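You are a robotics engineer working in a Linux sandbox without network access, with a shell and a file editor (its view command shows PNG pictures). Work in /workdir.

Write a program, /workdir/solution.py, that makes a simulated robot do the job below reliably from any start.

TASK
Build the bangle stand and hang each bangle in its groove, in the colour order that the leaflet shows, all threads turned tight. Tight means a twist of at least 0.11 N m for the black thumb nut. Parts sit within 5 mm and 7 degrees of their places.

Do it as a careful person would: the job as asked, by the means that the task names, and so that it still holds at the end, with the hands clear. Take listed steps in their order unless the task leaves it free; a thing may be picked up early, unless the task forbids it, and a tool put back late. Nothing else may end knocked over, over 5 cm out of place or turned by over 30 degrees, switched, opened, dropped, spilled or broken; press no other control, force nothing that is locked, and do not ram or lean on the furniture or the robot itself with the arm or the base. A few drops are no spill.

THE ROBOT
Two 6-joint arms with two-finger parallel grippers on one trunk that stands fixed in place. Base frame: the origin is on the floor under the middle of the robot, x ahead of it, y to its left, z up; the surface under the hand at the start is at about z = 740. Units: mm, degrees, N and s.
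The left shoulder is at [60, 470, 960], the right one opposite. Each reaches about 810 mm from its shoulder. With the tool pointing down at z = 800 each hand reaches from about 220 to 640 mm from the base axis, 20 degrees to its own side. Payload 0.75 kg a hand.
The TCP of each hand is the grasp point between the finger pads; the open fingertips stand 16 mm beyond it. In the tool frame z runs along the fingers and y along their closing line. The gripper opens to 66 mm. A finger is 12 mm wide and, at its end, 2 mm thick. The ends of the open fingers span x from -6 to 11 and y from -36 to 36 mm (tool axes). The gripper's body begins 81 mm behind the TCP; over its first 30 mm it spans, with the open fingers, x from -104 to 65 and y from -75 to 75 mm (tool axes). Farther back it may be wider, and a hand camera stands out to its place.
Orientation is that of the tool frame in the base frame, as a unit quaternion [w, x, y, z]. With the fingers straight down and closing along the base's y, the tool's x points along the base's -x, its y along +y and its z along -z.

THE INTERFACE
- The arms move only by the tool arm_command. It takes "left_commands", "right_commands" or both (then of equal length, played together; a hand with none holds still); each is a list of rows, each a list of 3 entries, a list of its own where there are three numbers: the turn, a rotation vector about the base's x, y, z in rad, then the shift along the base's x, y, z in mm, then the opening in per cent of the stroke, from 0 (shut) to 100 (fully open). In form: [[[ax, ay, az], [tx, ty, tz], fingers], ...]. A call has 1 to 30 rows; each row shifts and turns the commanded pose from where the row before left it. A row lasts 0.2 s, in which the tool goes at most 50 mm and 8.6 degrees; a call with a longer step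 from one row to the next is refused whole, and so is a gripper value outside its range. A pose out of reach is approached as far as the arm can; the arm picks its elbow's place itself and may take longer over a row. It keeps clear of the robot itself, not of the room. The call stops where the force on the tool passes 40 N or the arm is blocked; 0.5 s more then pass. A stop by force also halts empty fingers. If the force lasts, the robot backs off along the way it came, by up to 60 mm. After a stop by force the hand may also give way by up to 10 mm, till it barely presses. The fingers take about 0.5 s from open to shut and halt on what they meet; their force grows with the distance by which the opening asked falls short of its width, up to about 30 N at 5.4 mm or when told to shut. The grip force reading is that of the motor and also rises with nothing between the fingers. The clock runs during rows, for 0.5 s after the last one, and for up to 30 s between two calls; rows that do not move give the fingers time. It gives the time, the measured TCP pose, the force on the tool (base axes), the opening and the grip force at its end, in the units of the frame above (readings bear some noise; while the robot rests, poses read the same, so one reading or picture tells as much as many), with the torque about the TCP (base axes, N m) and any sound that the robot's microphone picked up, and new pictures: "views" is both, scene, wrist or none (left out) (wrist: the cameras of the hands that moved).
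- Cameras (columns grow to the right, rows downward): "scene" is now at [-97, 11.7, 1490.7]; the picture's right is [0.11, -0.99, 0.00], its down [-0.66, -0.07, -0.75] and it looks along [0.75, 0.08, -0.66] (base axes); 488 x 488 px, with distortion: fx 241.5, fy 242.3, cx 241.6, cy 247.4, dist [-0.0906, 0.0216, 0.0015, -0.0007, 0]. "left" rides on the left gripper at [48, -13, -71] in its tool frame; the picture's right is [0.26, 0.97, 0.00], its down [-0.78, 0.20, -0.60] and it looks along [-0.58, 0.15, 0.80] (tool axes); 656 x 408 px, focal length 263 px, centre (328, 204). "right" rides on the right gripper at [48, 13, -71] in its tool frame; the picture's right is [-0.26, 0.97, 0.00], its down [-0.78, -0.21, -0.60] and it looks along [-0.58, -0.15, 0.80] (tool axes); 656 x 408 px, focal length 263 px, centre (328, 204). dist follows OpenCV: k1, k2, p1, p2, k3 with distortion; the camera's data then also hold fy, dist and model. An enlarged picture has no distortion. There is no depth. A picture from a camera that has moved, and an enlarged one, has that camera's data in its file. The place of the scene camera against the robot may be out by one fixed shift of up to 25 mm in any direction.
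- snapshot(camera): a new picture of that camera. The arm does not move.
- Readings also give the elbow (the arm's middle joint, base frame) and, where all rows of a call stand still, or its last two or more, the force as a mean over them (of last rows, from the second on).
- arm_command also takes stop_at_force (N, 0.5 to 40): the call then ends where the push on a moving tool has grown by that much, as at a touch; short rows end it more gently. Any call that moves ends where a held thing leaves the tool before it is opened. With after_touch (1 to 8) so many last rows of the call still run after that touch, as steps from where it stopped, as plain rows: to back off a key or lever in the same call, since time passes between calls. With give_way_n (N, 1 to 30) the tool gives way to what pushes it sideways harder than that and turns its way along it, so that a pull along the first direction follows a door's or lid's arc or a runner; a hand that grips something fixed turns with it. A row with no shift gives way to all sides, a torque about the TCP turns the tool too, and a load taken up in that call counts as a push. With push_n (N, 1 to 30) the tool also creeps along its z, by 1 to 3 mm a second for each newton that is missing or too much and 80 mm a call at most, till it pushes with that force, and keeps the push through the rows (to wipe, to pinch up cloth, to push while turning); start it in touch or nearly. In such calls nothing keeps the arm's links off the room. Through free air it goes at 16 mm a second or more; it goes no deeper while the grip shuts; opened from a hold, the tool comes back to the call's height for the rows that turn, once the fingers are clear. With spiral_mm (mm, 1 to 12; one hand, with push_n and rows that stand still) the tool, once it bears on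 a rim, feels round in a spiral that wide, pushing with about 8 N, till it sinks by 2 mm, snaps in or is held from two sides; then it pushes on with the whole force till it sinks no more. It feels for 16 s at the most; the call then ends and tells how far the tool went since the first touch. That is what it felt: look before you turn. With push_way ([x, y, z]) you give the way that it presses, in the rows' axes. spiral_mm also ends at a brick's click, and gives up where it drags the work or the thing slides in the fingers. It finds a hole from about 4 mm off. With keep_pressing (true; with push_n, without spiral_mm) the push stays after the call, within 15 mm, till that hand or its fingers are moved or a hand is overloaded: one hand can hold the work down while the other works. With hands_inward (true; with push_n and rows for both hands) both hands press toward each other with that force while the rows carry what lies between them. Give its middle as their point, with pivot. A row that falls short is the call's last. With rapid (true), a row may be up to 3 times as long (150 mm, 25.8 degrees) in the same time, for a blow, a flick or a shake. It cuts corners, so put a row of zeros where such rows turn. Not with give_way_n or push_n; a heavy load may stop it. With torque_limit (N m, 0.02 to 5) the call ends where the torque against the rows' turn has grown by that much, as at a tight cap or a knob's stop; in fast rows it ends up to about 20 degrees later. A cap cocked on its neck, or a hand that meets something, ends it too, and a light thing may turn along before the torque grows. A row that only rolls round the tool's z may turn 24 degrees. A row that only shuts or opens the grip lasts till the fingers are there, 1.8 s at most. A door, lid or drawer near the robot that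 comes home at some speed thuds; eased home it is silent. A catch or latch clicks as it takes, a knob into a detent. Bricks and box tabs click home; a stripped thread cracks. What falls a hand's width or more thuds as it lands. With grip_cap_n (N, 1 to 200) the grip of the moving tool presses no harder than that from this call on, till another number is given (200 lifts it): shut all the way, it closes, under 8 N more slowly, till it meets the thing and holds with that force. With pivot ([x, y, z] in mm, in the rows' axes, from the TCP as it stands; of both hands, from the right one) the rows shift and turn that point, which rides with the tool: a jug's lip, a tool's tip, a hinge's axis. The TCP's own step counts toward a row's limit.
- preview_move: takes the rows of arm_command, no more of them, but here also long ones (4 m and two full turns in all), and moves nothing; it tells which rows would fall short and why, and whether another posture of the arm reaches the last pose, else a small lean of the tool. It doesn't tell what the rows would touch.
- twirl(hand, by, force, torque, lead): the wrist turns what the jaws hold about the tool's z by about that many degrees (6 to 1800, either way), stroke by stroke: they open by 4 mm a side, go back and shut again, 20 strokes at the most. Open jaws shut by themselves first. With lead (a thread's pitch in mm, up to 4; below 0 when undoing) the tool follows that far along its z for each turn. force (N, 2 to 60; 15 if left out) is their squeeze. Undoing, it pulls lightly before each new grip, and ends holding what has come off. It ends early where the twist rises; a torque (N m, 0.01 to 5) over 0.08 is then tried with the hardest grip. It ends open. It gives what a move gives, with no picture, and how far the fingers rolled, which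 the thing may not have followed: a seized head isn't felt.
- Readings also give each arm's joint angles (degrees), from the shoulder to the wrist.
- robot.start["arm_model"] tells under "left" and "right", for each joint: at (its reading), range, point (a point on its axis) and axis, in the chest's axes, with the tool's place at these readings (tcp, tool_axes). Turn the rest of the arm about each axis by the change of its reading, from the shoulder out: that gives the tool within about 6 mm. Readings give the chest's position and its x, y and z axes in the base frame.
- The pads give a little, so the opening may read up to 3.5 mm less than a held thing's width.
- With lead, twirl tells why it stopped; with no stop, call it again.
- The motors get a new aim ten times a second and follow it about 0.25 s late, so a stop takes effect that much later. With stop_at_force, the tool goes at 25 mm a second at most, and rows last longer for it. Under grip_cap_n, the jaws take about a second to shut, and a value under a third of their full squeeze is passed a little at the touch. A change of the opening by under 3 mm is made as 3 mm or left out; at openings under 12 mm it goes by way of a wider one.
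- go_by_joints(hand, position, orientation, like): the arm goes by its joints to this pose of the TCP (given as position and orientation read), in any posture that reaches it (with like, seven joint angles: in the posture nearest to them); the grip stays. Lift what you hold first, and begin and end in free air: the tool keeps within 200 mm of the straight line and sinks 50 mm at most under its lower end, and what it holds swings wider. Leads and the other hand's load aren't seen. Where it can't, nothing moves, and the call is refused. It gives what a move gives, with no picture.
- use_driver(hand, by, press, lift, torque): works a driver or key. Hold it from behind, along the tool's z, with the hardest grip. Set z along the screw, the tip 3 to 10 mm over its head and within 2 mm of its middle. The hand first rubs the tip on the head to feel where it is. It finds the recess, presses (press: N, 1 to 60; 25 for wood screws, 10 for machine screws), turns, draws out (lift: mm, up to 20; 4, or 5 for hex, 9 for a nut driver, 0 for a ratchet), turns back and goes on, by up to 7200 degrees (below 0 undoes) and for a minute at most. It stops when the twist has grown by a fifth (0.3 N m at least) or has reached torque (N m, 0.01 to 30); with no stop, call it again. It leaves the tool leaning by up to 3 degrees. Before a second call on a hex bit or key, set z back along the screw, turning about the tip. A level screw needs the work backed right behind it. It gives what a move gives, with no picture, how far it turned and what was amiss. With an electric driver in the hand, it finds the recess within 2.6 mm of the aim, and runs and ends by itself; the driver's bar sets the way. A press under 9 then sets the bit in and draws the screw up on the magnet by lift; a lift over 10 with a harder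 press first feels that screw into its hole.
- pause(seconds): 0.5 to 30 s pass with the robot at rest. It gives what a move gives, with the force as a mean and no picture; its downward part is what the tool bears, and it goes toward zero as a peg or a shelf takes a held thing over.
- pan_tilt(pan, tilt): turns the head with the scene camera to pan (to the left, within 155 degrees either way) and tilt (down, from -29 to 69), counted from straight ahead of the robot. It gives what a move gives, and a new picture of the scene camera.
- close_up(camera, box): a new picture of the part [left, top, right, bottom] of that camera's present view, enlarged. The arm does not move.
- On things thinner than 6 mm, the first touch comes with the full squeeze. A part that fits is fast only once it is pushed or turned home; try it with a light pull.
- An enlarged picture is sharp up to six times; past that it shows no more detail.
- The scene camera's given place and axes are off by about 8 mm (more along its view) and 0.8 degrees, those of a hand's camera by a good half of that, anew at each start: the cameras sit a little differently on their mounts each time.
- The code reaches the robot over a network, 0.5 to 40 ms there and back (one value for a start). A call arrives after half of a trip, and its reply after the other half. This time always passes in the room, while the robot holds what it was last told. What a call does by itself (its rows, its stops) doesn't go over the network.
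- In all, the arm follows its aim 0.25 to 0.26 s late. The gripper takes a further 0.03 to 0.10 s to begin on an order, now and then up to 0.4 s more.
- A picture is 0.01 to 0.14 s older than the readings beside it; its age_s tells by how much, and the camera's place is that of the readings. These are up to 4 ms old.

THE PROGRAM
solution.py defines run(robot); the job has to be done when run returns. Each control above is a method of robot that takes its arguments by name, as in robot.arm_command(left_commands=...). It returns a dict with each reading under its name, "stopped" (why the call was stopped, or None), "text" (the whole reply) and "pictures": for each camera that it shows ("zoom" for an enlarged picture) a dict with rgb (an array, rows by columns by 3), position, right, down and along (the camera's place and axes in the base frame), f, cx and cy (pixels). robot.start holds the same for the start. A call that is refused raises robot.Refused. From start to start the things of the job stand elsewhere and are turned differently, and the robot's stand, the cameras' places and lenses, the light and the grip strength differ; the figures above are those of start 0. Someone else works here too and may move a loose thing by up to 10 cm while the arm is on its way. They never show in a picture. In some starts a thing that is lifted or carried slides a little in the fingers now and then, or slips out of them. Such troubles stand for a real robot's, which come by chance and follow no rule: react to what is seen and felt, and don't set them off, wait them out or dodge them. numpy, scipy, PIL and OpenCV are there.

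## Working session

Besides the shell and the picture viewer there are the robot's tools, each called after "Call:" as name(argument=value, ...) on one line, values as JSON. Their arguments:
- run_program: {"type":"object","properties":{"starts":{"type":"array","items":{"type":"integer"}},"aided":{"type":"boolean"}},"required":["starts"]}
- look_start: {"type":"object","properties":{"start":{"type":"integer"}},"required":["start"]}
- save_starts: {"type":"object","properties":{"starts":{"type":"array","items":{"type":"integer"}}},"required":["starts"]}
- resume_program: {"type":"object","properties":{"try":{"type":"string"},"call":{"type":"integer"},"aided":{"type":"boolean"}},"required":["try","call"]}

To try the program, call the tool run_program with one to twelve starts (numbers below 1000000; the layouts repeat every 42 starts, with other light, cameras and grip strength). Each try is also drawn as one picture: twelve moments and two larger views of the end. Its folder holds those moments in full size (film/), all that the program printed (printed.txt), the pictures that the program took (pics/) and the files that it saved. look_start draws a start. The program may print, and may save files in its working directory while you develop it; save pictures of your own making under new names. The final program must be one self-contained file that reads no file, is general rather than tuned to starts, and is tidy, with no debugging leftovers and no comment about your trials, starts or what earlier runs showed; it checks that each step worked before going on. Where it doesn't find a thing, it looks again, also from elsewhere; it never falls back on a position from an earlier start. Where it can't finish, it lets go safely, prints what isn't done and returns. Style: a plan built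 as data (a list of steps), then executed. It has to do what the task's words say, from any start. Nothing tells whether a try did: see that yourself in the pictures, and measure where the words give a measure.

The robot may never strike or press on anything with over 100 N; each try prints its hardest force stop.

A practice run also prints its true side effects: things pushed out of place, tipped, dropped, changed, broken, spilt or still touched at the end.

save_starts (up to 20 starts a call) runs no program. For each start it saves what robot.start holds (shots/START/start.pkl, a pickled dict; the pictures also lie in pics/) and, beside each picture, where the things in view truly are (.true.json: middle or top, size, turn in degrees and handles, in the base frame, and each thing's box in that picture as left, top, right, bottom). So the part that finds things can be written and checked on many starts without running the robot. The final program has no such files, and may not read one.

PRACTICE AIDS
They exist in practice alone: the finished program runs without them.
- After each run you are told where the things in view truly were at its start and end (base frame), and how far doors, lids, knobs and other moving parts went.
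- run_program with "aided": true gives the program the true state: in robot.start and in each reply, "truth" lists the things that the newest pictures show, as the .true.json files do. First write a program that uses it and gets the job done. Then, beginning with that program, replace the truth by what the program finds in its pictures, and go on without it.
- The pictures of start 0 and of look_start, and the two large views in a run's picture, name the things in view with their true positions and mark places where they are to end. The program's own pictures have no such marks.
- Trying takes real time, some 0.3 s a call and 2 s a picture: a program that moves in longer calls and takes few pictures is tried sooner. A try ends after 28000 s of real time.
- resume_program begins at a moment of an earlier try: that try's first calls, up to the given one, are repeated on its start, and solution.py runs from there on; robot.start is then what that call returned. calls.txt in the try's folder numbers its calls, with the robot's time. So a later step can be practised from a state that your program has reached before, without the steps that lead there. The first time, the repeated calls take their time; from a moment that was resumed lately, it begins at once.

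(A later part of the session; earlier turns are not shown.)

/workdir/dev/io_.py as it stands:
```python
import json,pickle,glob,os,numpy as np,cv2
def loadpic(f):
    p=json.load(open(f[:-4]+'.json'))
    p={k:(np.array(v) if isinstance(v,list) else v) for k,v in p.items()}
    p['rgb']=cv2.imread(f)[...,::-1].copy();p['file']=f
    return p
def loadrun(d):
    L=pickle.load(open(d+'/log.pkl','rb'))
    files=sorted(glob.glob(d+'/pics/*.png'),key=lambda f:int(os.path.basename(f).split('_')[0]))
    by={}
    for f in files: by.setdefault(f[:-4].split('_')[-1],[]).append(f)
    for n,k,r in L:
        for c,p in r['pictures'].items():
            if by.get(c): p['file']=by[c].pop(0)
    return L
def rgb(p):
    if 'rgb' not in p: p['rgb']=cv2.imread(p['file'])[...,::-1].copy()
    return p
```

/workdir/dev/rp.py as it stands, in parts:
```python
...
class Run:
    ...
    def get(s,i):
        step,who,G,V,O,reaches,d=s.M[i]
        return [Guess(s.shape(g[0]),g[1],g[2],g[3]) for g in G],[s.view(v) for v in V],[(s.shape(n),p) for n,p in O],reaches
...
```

Call:
run_program(starts=[218,223,228,231,232,233,234,251], aided=true)

```text
start 218: the program ran to its end; ended at 88 s after 103 calls; force stops 0; side effects: none; picture: runs/041_start218/film.png
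truly, at the start (base frame, mm): bangle stand foot middle [472.0, 61.0, 752.0], turned -85.0 degrees; price sign middle [563.0, -262.0, 772.0], turned -88.0 degrees; short post middle [545.0, 298.0, 801.0], turned -93.0 degrees; long velvet roll middle [339.0, 473.0, 764.0], turned -100.0 degrees; red bangle middle [469.0, -204.0, 777.0], turned -88.0 degrees; orange bangle middle [374.0, -123.0, 777.0], turned -88.0 degrees; yellow bangle middle [380.0, -291.0, 777.0], turned -88.0 degrees; green bangle middle [471.0, -246.0, 777.0], turned -88.0 degrees; middling post middle [552.0, 434.0, 826.0], turned -93.0 degrees; long velvet roll middle [373.0, 255.0, 761.0], turned -179.0 degrees; teal bangle middle [377.0, -207.0, 777.0], turned -88.0 degrees; blue bangle middle [466.0, -120.0, 777.0], turned -88.0 degrees; purple bangle middle [472.0, -288.0, 777.0], turned -88.0 degrees; pink bangle middle [375.0, -165.0, 777.0], turned -88.0 degrees; tall post middle [549.0, 366.0, 851.0], turned -93.0 degrees; short velvet roll middle [485.0, 423.0, 764.0], turned -110.0 degrees
truly, at the end (base frame, mm): bangle stand foot middle [479.0, 150.0, 752.0], turned -101.0 degrees; price sign middle [563.0, -262.0, 772.0], turned -88.0 degrees; short post middle [545.0, 298.0, 801.0], turned -93.0 degrees; long velvet roll middle [339.0, 473.0, 764.0], turned -100.0 degrees; red bangle middle [469.0, -204.0, 777.0], turned -88.0 degrees; orange bangle middle [374.0, -123.0, 777.0], turned -88.0 degrees; yellow bangle middle [380.0, -291.0, 777.0], turned -88.0 degrees; green bangle middle [471.0, -246.0, 777.0], turned -88.0 degrees; long velvet roll middle [373.0, 276.0, 764.0], turned -178.0 degrees; teal bangle middle [377.0, -207.0, 777.0], turned -88.0 degrees;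 blue bangle middle [466.0, -120.0, 777.0], turned -88.0 degrees; purple bangle middle [472.0, -288.0, 777.0], turned -88.0 degrees; pink bangle middle [375.0, -165.0, 777.0], turned -88.0 degrees; tall post middle [549.0, 366.0, 851.0], turned -93.0 degrees; short velvet roll middle [485.0, 423.0, 764.0], turned -110.0 degrees; white bangle middle [379.0, -249.0, 777.0], turned -88.0 degrees
Trying to set the foot where both arms reach it: the left hand closed to 0 mm instead of 47
Trying to set the foot where both arms reach it: the foot is not in sight
Trying to set the foot where both arms reach it: the foot is not in sight
Trying to set the foot where both arms reach it: the foot is not in sight
Trying to set the foot where both arms reach it: the foot is not in sight
GAVE UP
real 150

start 223: the program ran to its end; ended at 1050 s after 1037 calls; force stops 0; side effects: none; picture: runs/041_start223/film.png
truly, at the start (base frame, mm): bangle stand foot middle [466.0, 51.0, 752.0], turned 86.0 degrees; price sign middle [545.0, -327.0, 772.0], turned -90.0 degrees; short post middle [545.0, 241.0, 801.0], turned -96.0 degrees; long velvet roll middle [318.0, 270.0, 764.0], turned 89.0 degrees; red bangle middle [453.0, -265.0, 777.0], turned -90.0 degrees; orange bangle middle [361.0, -181.0, 777.0], turned -90.0 degrees; yellow bangle middle [361.0, -349.0, 777.0], turned -90.0 degrees; green bangle middle [453.0, -307.0, 777.0], turned -90.0 degrees; middling post middle [559.0, 376.0, 826.0], turned -96.0 degrees; long velvet roll middle [417.0, 322.0, 764.0], turned -96.0 degrees; teal bangle middle [361.0, -265.0, 777.0], turned -90.0 degrees; blue bangle middle [453.0, -181.0, 777.0], turned -90.0 degrees; purple bangle middle [453.0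, -349.0, 777.0], turned -90.0 degrees; pink bangle middle [361.0, -223.0, 777.0], turned -90.0 degrees; tall post middle [552.0, 308.0, 851.0], turned -96.0 degrees; short velvet roll middle [489.0, 360.0, 764.0], turned 85.0 degrees
truly, at the end (base frame, mm): bangle stand foot middle [385.0, 13.0, 752.0], turned -34.0 degrees; price sign middle [327.0, -75.0, 777.0], turned -34.0 degrees; short post middle [349.0, -41.0, 797.0], turned 146.0 degrees; long velvet roll middle [349.0, -41.0, 820.0], turned -34.0 degrees; red bangle middle [282.0, 4.0, 807.0], turned -35.0 degrees; orange bangle middle [314.0, -18.0, 807.0], turned -34.0 degrees; yellow bangle middle [385.0, -65.0, 807.0], turned -35.0 degrees; green bangle middle [416.0, -86.0, 807.0], turned -35.0 degrees; middling post middle [394.0, 25.0, 822.0], turned -124.0 degrees; long velvet roll middle [394.0, 25.0, 870.0], turned -35.0 degrees; teal bangle middle [328.0, 71.0, 856.0], turned -34.0 degrees; blue bangle middle [358.0, 50.0, 856.0], turned -35.0 degrees; purple bangle middle [429.0, 0.0, 857.0], turned -36.0 degrees; pink bangle middle [459.0, -21.0, 856.0], turned -35.0 degrees; tall post middle [438.0, 92.0, 847.0], turned -124.0 degrees; short velvet roll middle [438.0, 92.0, 920.0], turned 148.0 degrees
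GAVE UP
Trying to turn the low nut tight: the nut cannot be taken where it lies
Trying to turn the low nut tight: the nut cannot be taken where it lies
Trying to turn the low nut tight: the nut cannot be taken where it lies
Trying to turn the low nut tight: the nut cannot be taken where it lies
Trying to turn the low nut tight: the nut cannot be taken where it lies
GAVE UP
real 1918

start 228: the program ran to its end; ended at 267 s after 347 calls; force stops 0; side effects: bs post1 is still touched; picture: runs/041_start228/film.png
truly, at the start (base frame, mm): bangle stand foot middle [395.0, -77.0, 752.0], turned 44.0 degrees; price sign middle [500.0, -417.0, 772.0], turned -89.0 degrees; short post middle [503.0, 134.0, 801.0], turned -95.0 degrees; long velvet roll middle [311.0, 218.0, 764.0], turned -95.0 degrees; red bangle middle [407.0, -357.0, 777.0], turned -89.0 degrees; orange bangle middle [314.0, -274.0, 777.0], turned -89.0 degrees; yellow bangle middle [316.0, -442.0, 777.0], turned -89.0 degrees; green bangle middle [408.0, -399.0, 777.0], turned -89.0 degrees; middling post middle [514.0, 270.0, 826.0], turned -95.0 degrees; long velvet roll middle [373.0, 213.0, 764.0], turned -95.0 degrees; teal bangle middle [315.0, -358.0, 777.0], turned -89.0 degrees; blue bangle middle [406.0, -273.0, 777.0], turned -89.0 degrees; purple bangle middle [408.0, -441.0, 777.0], turned -89.0 degrees; pink bangle middle [314.0, -316.0, 777.0], turned -89.0 degrees; tall post middle [508.0, 202.0, 851.0], turned -95.0 degrees; short velvet roll middle [532.0, 323.0, 761.0], turned -3.0 degrees
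truly, at the end (base frame, mm): bangle stand foot middle [367.0, -108.0, 752.0], turned 112.0 degrees; price sign middle [464.0, -69.0, 777.0], turned 112.0 degrees; short post middle [427.0, -84.0, 797.0], turned -158.0 degrees; long velvet roll middle [311.0, 218.0, 764.0], turned -95.0 degrees; red bangle middle [406.0, -357.0, 778.0], turned -89.0 degrees; orange bangle middle [313.0, -274.0, 778.0], turned -89.0 degrees; yellow bangle middle [315.0, -442.0, 778.0], turned -89.0 degrees; green bangle middle [406.0, -399.0, 778.0], turned -89.0 degrees; middling post middle [354.0, -117.0, 822.0], turned -158.0 degrees; long velvet roll middle [373.0, 213.0, 764.0], turned -95.0 degrees; teal bangle middle [314.0, -358.0, 778.0], turned -89.0 degrees; blue bangle middle [405.0, -273.0, 778.0], turned -89.0 degrees; purple bangle middle [407.0, -441.0, 778.0], turned -89.0 degrees; pink bangle middle [314.0, -316.0, 778.0], turned -89.0 degrees; tall post middle [508.0, 202.0, 851.0], turned -95.0 degrees; short velvet roll middle [532.0, 323.0, 760.0], turned -3.0 degrees
Trying to put the middling post in its place: the middling post does not go home
Trying to put the middling post in its place: the left arm cannot reach [ 376. -125.  852.]
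Trying to put the middling post in its place: the left arm cannot reach [ 376. -125.  851.]
Trying to put the middling post in its place: the left arm cannot reach [ 376. -125.  851.]
Trying to put the middling post in its place: the left arm cannot reach [ 376. -125.  851.]
GAVE UP
real 510

start 231: the program ran to its end; ended at 1352 s after 1338 calls; force stops 0; side effects: none; picture: runs/041_start231/film.png
truly, at the start (base frame, mm): bangle stand foot middle [510.0, 16.0, 752.0], turned 96.0 degrees; price sign middle [578.0, -288.0, 772.0], turned -95.0 degrees; short post middle [618.0, 315.0, 801.0], turned -79.0 degrees; long velvet roll middle [418.0, 257.0, 764.0], turned 85.0 degrees; red bangle middle [491.0, -218.0, 777.0], turned -95.0 degrees; orange bangle middle [407.0, -127.0, 777.0], turned -95.0 degrees; yellow bangle middle [393.0, -294.0, 777.0], turned -95.0 degrees; green bangle middle [488.0, -260.0, 777.0], turned -95.0 degrees; middling post middle [592.0, 449.0, 826.0], turned -79.0 degrees; long velvet roll middle [489.0, 331.0, 764.0], turned -80.0 degrees; teal bangle middle [400.0, -210.0, 777.0], turned -95.0 degrees; blue bangle middle [499.0, -134.0, 777.0], turned -95.0 degrees; purple bangle middle [484.0, -302.0, 777.0], turned -95.0 degrees; pink bangle middle [403.0, -169.0, 777.0], turned -95.0 degrees; tall post middle [605.0, 382.0, 851.0], turned -79.0 degrees; short velvet roll middle [532.0, 368.0, 764.0], turned -79.0 degrees
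truly, at the end (base frame, mm): bangle stand foot middle [448.0, 56.0, 752.0], turned -49.0 degrees; price sign middle [369.0, -13.0, 777.0], turned -49.0 degrees; short post middle [400.0, 13.0, 797.0], turned 130.0 degrees; long velvet roll middle [400.0, 13.0, 820.0], turned 130.0 degrees; red bangle middle [347.0, 77.0, 807.0], turned -50.0 degrees; orange bangle middle [372.0, 47.0, 807.0], turned -49.0 degrees; yellow bangle middle [427.0, -20.0, 807.0], turned -51.0 degrees; green bangle middle [451.0, -49.0, 807.0], turned -49.0 degrees; middling post middle [460.0, 66.0, 822.0], turned -139.0 degrees; long velvet roll middle [460.0, 66.0, 870.0], turned 133.0 degrees; teal bangle middle [404.0, 126.0, 857.0], turned -48.0 degrees; blue bangle middle [430.0, 98.0, 857.0], turned -46.0 degrees; purple bangle middle [487.0, 36.0, 857.0], turned -46.0 degrees; pink bangle middle [516.0, 5.0, 857.0], turned -48.0 degrees; tall post middle [520.0, 118.0, 847.0], turned -139.0 degrees; short velvet roll middle [520.0, 118.0, 920.0], turned -48.0 degrees
Trying to set the foot where both arms reach it: the foot is no longer where it was
real 2451

start 232: the program ran to its end; ended at 1558 s after 1620 calls; force stops 0; side effects: none; picture: runs/041_start232/film.png
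truly, at the start (base frame, mm): bangle stand foot middle [552.0, -26.0, 752.0], turned 82.0 degrees; price sign middle [644.0, -313.0, 772.0], turned -89.0 degrees; short post middle [660.0, 244.0, 801.0], turned -84.0 degrees; long velvet roll middle [434.0, 201.0, 764.0], turned -97.0 degrees; red bangle middle [551.0, -252.0, 777.0], turned -89.0 degrees; orange bangle middle [458.0, -169.0, 777.0], turned -89.0 degrees; yellow bangle middle [461.0, -337.0, 777.0], turned -89.0 degrees; green bangle middle [552.0, -294.0, 777.0], turned -89.0 degrees; long velvet roll middle [517.0, 296.0, 764.0], turned -84.0 degrees; teal bangle middle [459.0, -253.0, 777.0], turned -89.0 degrees; blue bangle middle [550.0, -168.0, 777.0], turned -89.0 degrees; purple bangle middle [553.0, -336.0, 777.0], turned -89.0 degrees; pink bangle middle [459.0, -211.0, 777.0], turned -89.0 degrees; tall post middle [652.0, 312.0, 851.0], turned -84.0 degrees; short velvet roll middle [589.0, 336.0, 764.0], turned 100.0 degrees; white bangle middle [460.0, -295.0, 777.0], turned -89.0 degrees
truly, at the end (base frame, mm): bangle stand foot middle [485.0, 17.0, 752.0], turned -40.0 degrees; price sign middle [417.0, -63.0, 777.0], turned -40.0 degrees; short post middle [443.0, -33.0, 797.0], turned -131.0 degrees; long velvet roll middle [443.0, -33.0, 820.0], turned 139.0 degrees; red bangle middle [381.0, 20.0, 807.0], turned -40.0 degrees; orange bangle middle [410.0, -5.0, 807.0], turned -41.0 degrees; yellow bangle middle [474.0, -60.0, 807.0], turned -39.0 degrees; green bangle middle [504.0, -86.0, 807.0], turned -40.0 degrees; middling post middle [494.0, 28.0, 822.0], turned -130.0 degrees; long velvet roll middle [494.0, 28.0, 870.0], turned -41.0 degrees; teal bangle middle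 [465.0, -278.0, 765.0], turned -147.0 degrees; blue bangle middle [460.0, 57.0, 857.0], turned -40.0 degrees; purple bangle middle [526.0, 0.0, 856.0], turned -39.0 degrees; pink bangle middle [555.0, -24.0, 857.0], turned -41.0 degrees; tall post middle [546.0, 89.0, 847.0], turned -131.0 degrees; short velvet roll middle [546.0, 89.0, 920.0], turned 139.0 degrees
GAVE UP
Trying to check the stand: the teal bangle is no longer where it was
Trying to check the stand: the teal bangle is nowhere to be seen
Trying to check the stand: the teal bangle is nowhere to be seen
Trying to check the stand: the teal bangle is nowhere to be seen
Trying to check the stand: the teal bangle is nowhere to be seen
GAVE UP
real 2902

start 233: the program ran to its end; ended at 1152 s after 1155 calls; force stops 0; side effects: none; picture: runs/041_start233/film.png
truly, at the start (base frame, mm): bangle stand foot middle [489.0, 9.0, 752.0], turned 9.0 degrees; price sign middle [550.0, -384.0, 772.0], turned -83.0 degrees; short post middle [552.0, 209.0, 801.0], turned -91.0 degrees; long velvet roll middle [310.0, 260.0, 761.0], turned 106.0 degrees; red bangle middle [452.0, -333.0, 777.0], turned -83.0 degrees; orange bangle middle [350.0, -260.0, 777.0], turned -83.0 degrees; yellow bangle middle [370.0, -427.0, 777.0], turned -83.0 degrees; green bangle middle [457.0, -375.0, 777.0], turned -83.0 degrees; middling post middle [554.0, 345.0, 826.0], turned -91.0 degrees; long velvet roll middle [417.0, 279.0, 764.0], turned -91.0 degrees; teal bangle middle [360.0, -344.0, 777.0], turned -83.0 degrees; blue bangle middle [442.0, -249.0, 777.0], turned -83.0 degrees; purple bangle middle [462.0, -416.0, 777.0], turned -83.0 degrees; pink bangle middle [355.0, -302.0, 777.0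], turned -83.0 degrees; tall post middle [553.0, 277.0, 851.0], turned -91.0 degrees; short velvet roll middle [483.0, 301.0, 764.0], turned 77.0 degrees
truly, at the end (base frame, mm): bangle stand foot middle [388.0, 10.0, 752.0], turned -21.0 degrees; price sign middle [350.0, -88.0, 777.0], turned -21.0 degrees; short post middle [365.0, -51.0, 797.0], turned 158.0 degrees; long velvet roll middle [393.0, 24.0, 870.0], turned -22.0 degrees; red bangle middle [290.0, -19.0, 807.0], turned -24.0 degrees; orange bangle middle [326.0, -34.0, 807.0], turned -24.0 degrees; yellow bangle middle [403.0, -67.0, 807.0], turned -24.0 degrees; green bangle middle [438.0, -82.0, 807.0], turned -23.0 degrees; middling post middle [393.0, 24.0, 822.0], turned -112.0 degrees; long velvet roll middle [365.0, -51.0, 820.0], turned -23.0 degrees; teal bangle middle [318.0, 54.0, 857.0], turned -22.0 degrees; blue bangle middle [354.0, 40.0, 857.0], turned -23.0 degrees; purple bangle middle [430.0, 9.0, 857.0], turned -20.0 degrees; pink bangle middle [466.0, -5.0, 857.0], turned -21.0 degrees; tall post middle [421.0, 99.0, 847.0], turned -111.0 degrees; short velvet roll middle [422.0, 99.0, 920.0], turned 159.0 degrees
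Trying to put the middle roll in its place: the long roll does not go in
real 2167

start 234: the program ran to its end; ended at 813 s after 794 calls; force stops 0; side effects: bs nut1 is still touched; picture: runs/041_start234/film.png
truly, at the start (base frame, mm): bangle stand foot middle [522.0, -47.0, 752.0], turned -96.0 degrees; price sign middle [586.0, -386.0, 772.0], turned -89.0 degrees; short post middle [595.0, 197.0, 801.0], turned -90.0 degrees; long velvet roll middle [375.0, 174.0, 764.0], turned 109.0 degrees; red bangle middle [493.0, -326.0, 777.0], turned -89.0 degrees; orange bangle middle [400.0, -243.0, 777.0], turned -89.0 degrees; yellow bangle middle [402.0, -411.0, 777.0], turned -89.0 degrees; green bangle middle [494.0, -368.0, 777.0], turned -89.0 degrees; middling post middle [595.0, 333.0, 826.0], turned -90.0 degrees; long velvet roll middle [432.0, 371.0, 764.0], turned 145.0 degrees; teal bangle middle [401.0, -327.0, 777.0], turned -89.0 degrees; blue bangle middle [492.0, -242.0, 777.0], turned -89.0 degrees; purple bangle middle [494.0, -410.0, 777.0], turned -89.0 degrees; pink bangle middle [400.0, -285.0, 777.0], turned -89.0 degrees; tall post middle [595.0, 265.0, 851.0], turned -90.0 degrees; short velvet roll middle [522.0, 153.0, 764.0], turned 102.0 degrees
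truly, at the end (base frame, mm): bangle stand foot middle [382.0, -70.0, 752.0], turned -13.0 degrees; price sign middle [358.0, -171.0, 777.0], turned -13.0 degrees; short post middle [367.0, -133.0, 797.0], turned 168.0 degrees; long velvet roll middle [368.0, -133.0, 820.0], turned 168.0 degrees; red bangle middle [492.0, -326.0, 777.0], turned -89.0 degrees; orange bangle middle [399.0, -243.0, 777.0], turned -89.0 degrees; yellow bangle middle [401.0, -411.0, 777.0], turned -89.0 degrees; green bangle middle [493.0, -368.0, 777.0], turned -89.0 degrees; middling post middle [385.0, -55.0, 822.0], turned -104.0 degrees; long velvet roll middle [385.0, -55.0, 870.0], turned -14.0 degrees; teal bangle middle [400.0, -327.0, 777.0], turned -89.0 degrees; blue bangle middle [491.0, -242.0, 777.0], turned -89.0 degrees; purple bangle middle [493.0, -410.0, 778.0], turned -89.0 degrees; pink bangle middle [400.0, -285.0, 777.0], turned -89.0 degrees; tall post middle [403.0, 23.0, 847.0], turned -103.0 degrees; short velvet roll middle [403.0, 23.0, 920.0], turned 167.0 degrees
GAVE UP
Trying to put the orange bangle in its place: the right arm has no clear way to [340.  84. 793.]
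Trying to put the orange bangle in its place: the right arm has no clear way to [340.  84. 793.]
Trying to put the orange bangle in its place: the right arm has no clear way to [340.  84. 793.]
Trying to put the orange bangle in its place: the right arm has no clear way to [340.  84. 793.]
Trying to put the orange bangle in its place: the right arm has no clear way to [340.  84. 793.]
GAVE UP
real 1444

start 251: the program ran to its end; ended at 1092 s after 1103 calls; force stops 0; side effects: none; picture: runs/041_start251/film.png
truly, at the start (base frame, mm): bangle stand foot middle [464.0, 86.0, 752.0], turned 174.0 degrees; price sign middle [522.0, -259.0, 772.0], turned -93.0 degrees; short post middle [543.0, 280.0, 801.0], turned -103.0 degrees; long velvet roll middle [342.0, 386.0, 764.0], turned 98.0 degrees; red bangle middle [434.0, -193.0, 777.0], turned -93.0 degrees; orange bangle middle [346.0, -104.0, 777.0], turned -93.0 degrees; yellow bangle middle [338.0, -272.0, 777.0], turned -93.0 degrees; green bangle middle [432.0, -235.0, 777.0], turned -93.0 degrees; middling post middle [574.0, 412.0, 826.0], turned -103.0 degrees; long velvet roll middle [426.0, 377.0, 764.0], turned -103.0 degrees; teal bangle middle [342.0, -188.0, 777.0], turned -93.0 degrees; blue bangle middle [438.0, -109.0, 777.0], turned -93.0 degrees; purple bangle middle [429.0, -276.0, 777.0], turned -93.0 degrees; pink bangle middle [344.0, -146.0, 777.0], turned -93.0 degrees; tall post middle [558.0, 346.0, 851.0], turned -103.0 degrees; short velvet roll middle [524.0, 469.0, 764.0], turned 79.0 degrees
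truly, at the end (base frame, mm): bangle stand foot middle [396.0, 78.0, 752.0], turned -22.0 degrees; price sign middle [357.0, -19.0, 777.0], turned -22.0 degrees; short post middle [372.0, 18.0, 797.0], turned 68.0 degrees; long velvet roll middle [372.0, 18.0, 820.0], turned -23.0 degrees; red bangle middle [298.0, 50.0, 807.0], turned -24.0 degrees; orange bangle middle [333.0, 35.0, 807.0], turned -24.0 degrees; yellow bangle middle [413.0, 1.0, 807.0], turned -25.0 degrees; green bangle middle [447.0, -13.0, 807.0], turned -24.0 degrees; middling post middle [402.0, 92.0, 822.0], turned 68.0 degrees; long velvet roll middle [402.0, 92.0, 870.0], turned 159.0 degrees; teal bangle middle [326.0, 121.0, 857.0], turned -19.0 degrees; blue bangle middle [362.0, 108.0, 857.0], turned -19.0 degrees; purple bangle middle [441.0, 77.0, 857.0], turned -19.0 degrees; pink bangle middle [477.0, 64.0, 857.0], turned -21.0 degrees; tall post middle [431.0, 167.0, 847.0], turned -111.0 degrees; short velvet roll middle [431.0, 167.0, 920.0], turned -22.0 degrees
real 2004
```

```bash
cd /workdir; awk '/^== 5 /,/^== 7 /' runs/041_start218/log.txt | cut -c1-170 | head -30; cat > dev/t_x.py <<'E'
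from rp import *
R=Run('041_start218')
for c in range(76,104):
    n,k,r=R.L[c];t=[x for x in r.get('truth',[]) if 'foot' in x['name']]
    print(c,n,k.get('camera'),r.get('left_position'),r.get('left_width'),t and (t[0]['centre'],t[0]['yaw']),r.get('t'))
E
/tmp/py t_x.py; ls runs/041_start218/pics | tail -5
```

```text
== 5 set the foot where both arms reach it (call 77, sim 67, real 115, cpu 13)
    78 slide left [-96.1, -2.7, 9.0] to [415.0, 63.2] 57.3 8
    79 travel left [399.4, 42.5, 818.0] tilt 0 q [53, 46, 67, -2, 70, -37] off [0.4, 0.6, -0.3]
    85 settle [1.5, -1.5, 3.5] -> [0.1, -0.4, -0.1] 0.3 n 3 
    88 settle [-0.6, 0.4, -1.3] -> [-0.0, -0.8, 0.6] 0.3 n 2 
    89 grip 0.0
Trying to set the foot where both arms reach it: the left hand closed to 0 mm instead of 47
Trying to set the foot where both arms reach it: the foot is not in sight
Trying to set the foot where both arms reach it: the foot is not in sight
Trying to set the foot where both arms reach it: the foot is not in sight
Trying to set the foot where both arms reach it: the foot is not in sight
GAVE UP
real 150
76 close_up right None None ([472.0, 61.0, 752.0], -85.0) None
77 arm_command None [269.9, 448.6, 1055.1] 65.9 ([472.0, 61.0, 752.0], -85.0) 67.3
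78 close_up scene None None ([472.0, 61.0, 752.0], -85.0) None
79 arm_command None [382.9, 57.9, 812.9] 59.9 ([473.0, 67.0, 752.0], -85.0) 73.0
80 close_up scene None None ([473.0, 69.0, 752.0], -86.0) None
81 snapshot left None None ([473.0, 74.0, 752.0], -86.0) None
82 arm_command None [384.3, 62.0, 784.6] 59.9 ([479.0, 150.0, 752.0], -101.0) 74.2
83 arm_command None [383.9, 62.4, 783.5] 59.9 ([479.0, 150.0, 752.0], -101.0) 75.0
84 arm_command None [383.7, 62.6, 782.8] 59.9 ([479.0, 150.0, 752.0], -101.0) 75.7
85 arm_command None [382.9, 63.2, 781.1] 59.9 ([479.0, 150.0, 752.0], -101.0) 76.4
86 arm_command None [382.3, 64.1, 767.0] 59.9 ([479.0, 150.0, 752.0], -101.0) 77.6
87 arm_command None [381.3, 65.1, 767.6] 59.9 ([479.0, 150.0, 752.0], -101.0) 78.3
88 arm_command None [382.9, 62.9, 768.9] 59.9 ([479.0, 150.0, 752.0], -101.0) 79.0
89 arm_command None [383.8, 63.5, 768.9] 0.0 ([479.0, 150.0, 752.0], -101.0) 80.2
90 arm_command None [383.8, 62.5, 768.9] 59.7 ([479.0, 150.0, 752.0], -101.0) 81.5
91 arm_command None [381.3, 65.2, 807.5] 59.7 ([479.0, 150.0, 752.0], -101.0) 83.0
92 close_up scene None None ([479.0, 150.0, 752.0], -101.0) None
93 close_up scene None None ([479.0, 150.0, 752.0], -101.0) None
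94 close_up scene None None ([479.0, 150.0, 752.0], -101.0) None
95 close_up scene None None ([479.0, 150.0, 752.0], -101.0) None
96 close_up scene None None ([479.0, 150.0, 752.0], -101.0) None
97 close_up scene None None ([479.0, 150.0, 752.0], -101.0) None
98 close_up scene None None ([479.0, 150.0, 752.0], -101.0) None
99 close_up scene None None ([479.0, 150.0, 752.0], -101.0) None
100 close_up scene None None ([479.0, 150.0, 752.0], -101.0) None
101 close_up scene None None ([479.0, 150.0, 752.0], -101.0) None
102 close_up scene None None ([479.0, 150.0, 752.0], -101.0) None
103 close_up scene None None ([479.0, 150.0, 752.0], -101.0) None
115_zoom.png
116_zoom.json
116_zoom.png
117_zoom.json
117_zoom.png
```

```bash
cd /workdir; awk '/^== 8 /,/^== 9 /' runs/041_start228/log.txt | cut -c1-175 | head -60
```

```text
== 8 put the middling post in its place (call 270, sim 221, real 403, cpu 32)
   271 travel left [515.3, 260.5, 893.7] tilt 39 q [32, 12, 119, -51, 21, 72] off [-4.5, 1.3, -4.0]
   272 sight_part [1.2, -0.6, -1.0] 1.7 0.71 111
   275 settle [-0.4, 0.1, -1.7] -> [1.1, -0.6, 0.0] 0.4 n 2 
   277 grip 14.8
   280 travel left [375.7, -121.8, 892.2] tilt 40 q [62, 40, 70, 8, 28, -10] off [1.6, -2.4, 7.1]
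   284 measure [(0.72, 177), (0.99, 392)] chg [0.6, 3.0] at [-1.6, 4.4, 45.0] [3.8, 0.4, -0.5] drift [1.1, 0.4, 0.6] par [0.2, 0.0]
   288 settle [2.5, -1.3, 7.1] -> [0.8, 1.2, -1.7] 0.6 n 3 NO
   291 measure [(0.72, 175), (0.98, 416)] chg [0.7, 0.6] at [-1.0, -0.2, 19.5] [0.5, -0.6, -0.1] drift [0.6, 0.4, 0.6] par [0.1, 0.0]
   297 settle [0.9, 0.5, -0.0] -> [1.1, -0.0, 1.2] 1.7 n 6 NO
   301 settle [1.1, -0.0, 7.7] -> [0.9, -0.0, 1.4] 1.6 n 4 NO
   306 measure [(0.71, 149), (0.98, 416)] chg [5.4, 3.2] at [-1.0, 0.0, 12.1] [-1.9, -0.3, 0.1] drift [0.5, 0.4, 0.6] par [0.1, 0.0]
   311 measure [(0.67, 141), (0.97, 407)] chg [4.1, 2.5] at [-1.0, 0.0, 11.9] [-2.9, 0.1, 0.0] drift [0.4, 0.4, 0.6] par [0.1, 0.0]
   316 measure [(0.66, 139), (0.96, 401)] chg [3.8, 2.3] at [-1.1, -0.2, 12.8] [-0.3, -0.4, -0.4] drift [0.7, 0.4, 0.6] par [0.1, 0.0]
   321 measure [(0.67, 133), (0.96, 405)] chg [3.2, 1.7] at [-1.1, -0.0, 10.7] [-1.6, -0.7, -0.2] drift [0.7, 0.4, 0.5] par [0.2, 0.0]
   326 measure [(0.64, 137), (0.95, 394)] chg [3.3, 1.9] at [-0.9, -0.1, 10.6] [-0.6, 0.2, -0.3] drift [0.7, 0.5, 0.6] par [0.1, 0.0]
Trying to put the middling post in its place: the middling post does not go home
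   330 measure [(0.63, 132), (0.95, 396)] chg [0.5, 0.1] at [-1.0, -0.2, 11.0] [-0.6, 0.3, -0.3] drift [0.5, 0.4, 0.5] par [0.1, 0.0]
   335 measure [(0.67, 135), (0.96, 385)] chg [6.5, 4.0] at [-0.9, 0.2, 11.2] [-2.8, -0.0, 0.0] drift [0.8, 0.5, 0.5] par [0.2, 0.0]
Trying to put the middling post in its place: the left arm cannot reach [ 376. -125.  852.]
   339 measure [(0.62, 133), (0.96, 385)] chg [0.9, 0.1] at [-0.9, 0.2, 12.1] [-2.9, -0.1, 0.0] drift [0.8, 0.5, 0.5] par [0.1, 0.0]
Trying to put the middling post in its place: the left arm cannot reach [ 376. -125.  851.]
   343 measure [(0.6, 130), (0.96, 383)] chg [0.2, 0.0] at [-0.8, 0.2, 12.3] [-2.9, -0.1, 0.0] drift [0.8, 0.4, 0.5] par [0.0, 0.0]
Trying to put the middling post in its place: the left arm cannot reach [ 376. -125.  851.]
   347 measure [(0.66, 135), (0.96, 386)] chg [0.5, 0.1] at [-0.8, 0.2, 12.8] [-2.8, -0.1, 0.0] drift [0.8, 0.5, 0.6] par [0.0, 0.0]
Trying to put the middling post in its place: the left arm cannot reach [ 376. -125.  851.]
GAVE UP
real 510
```

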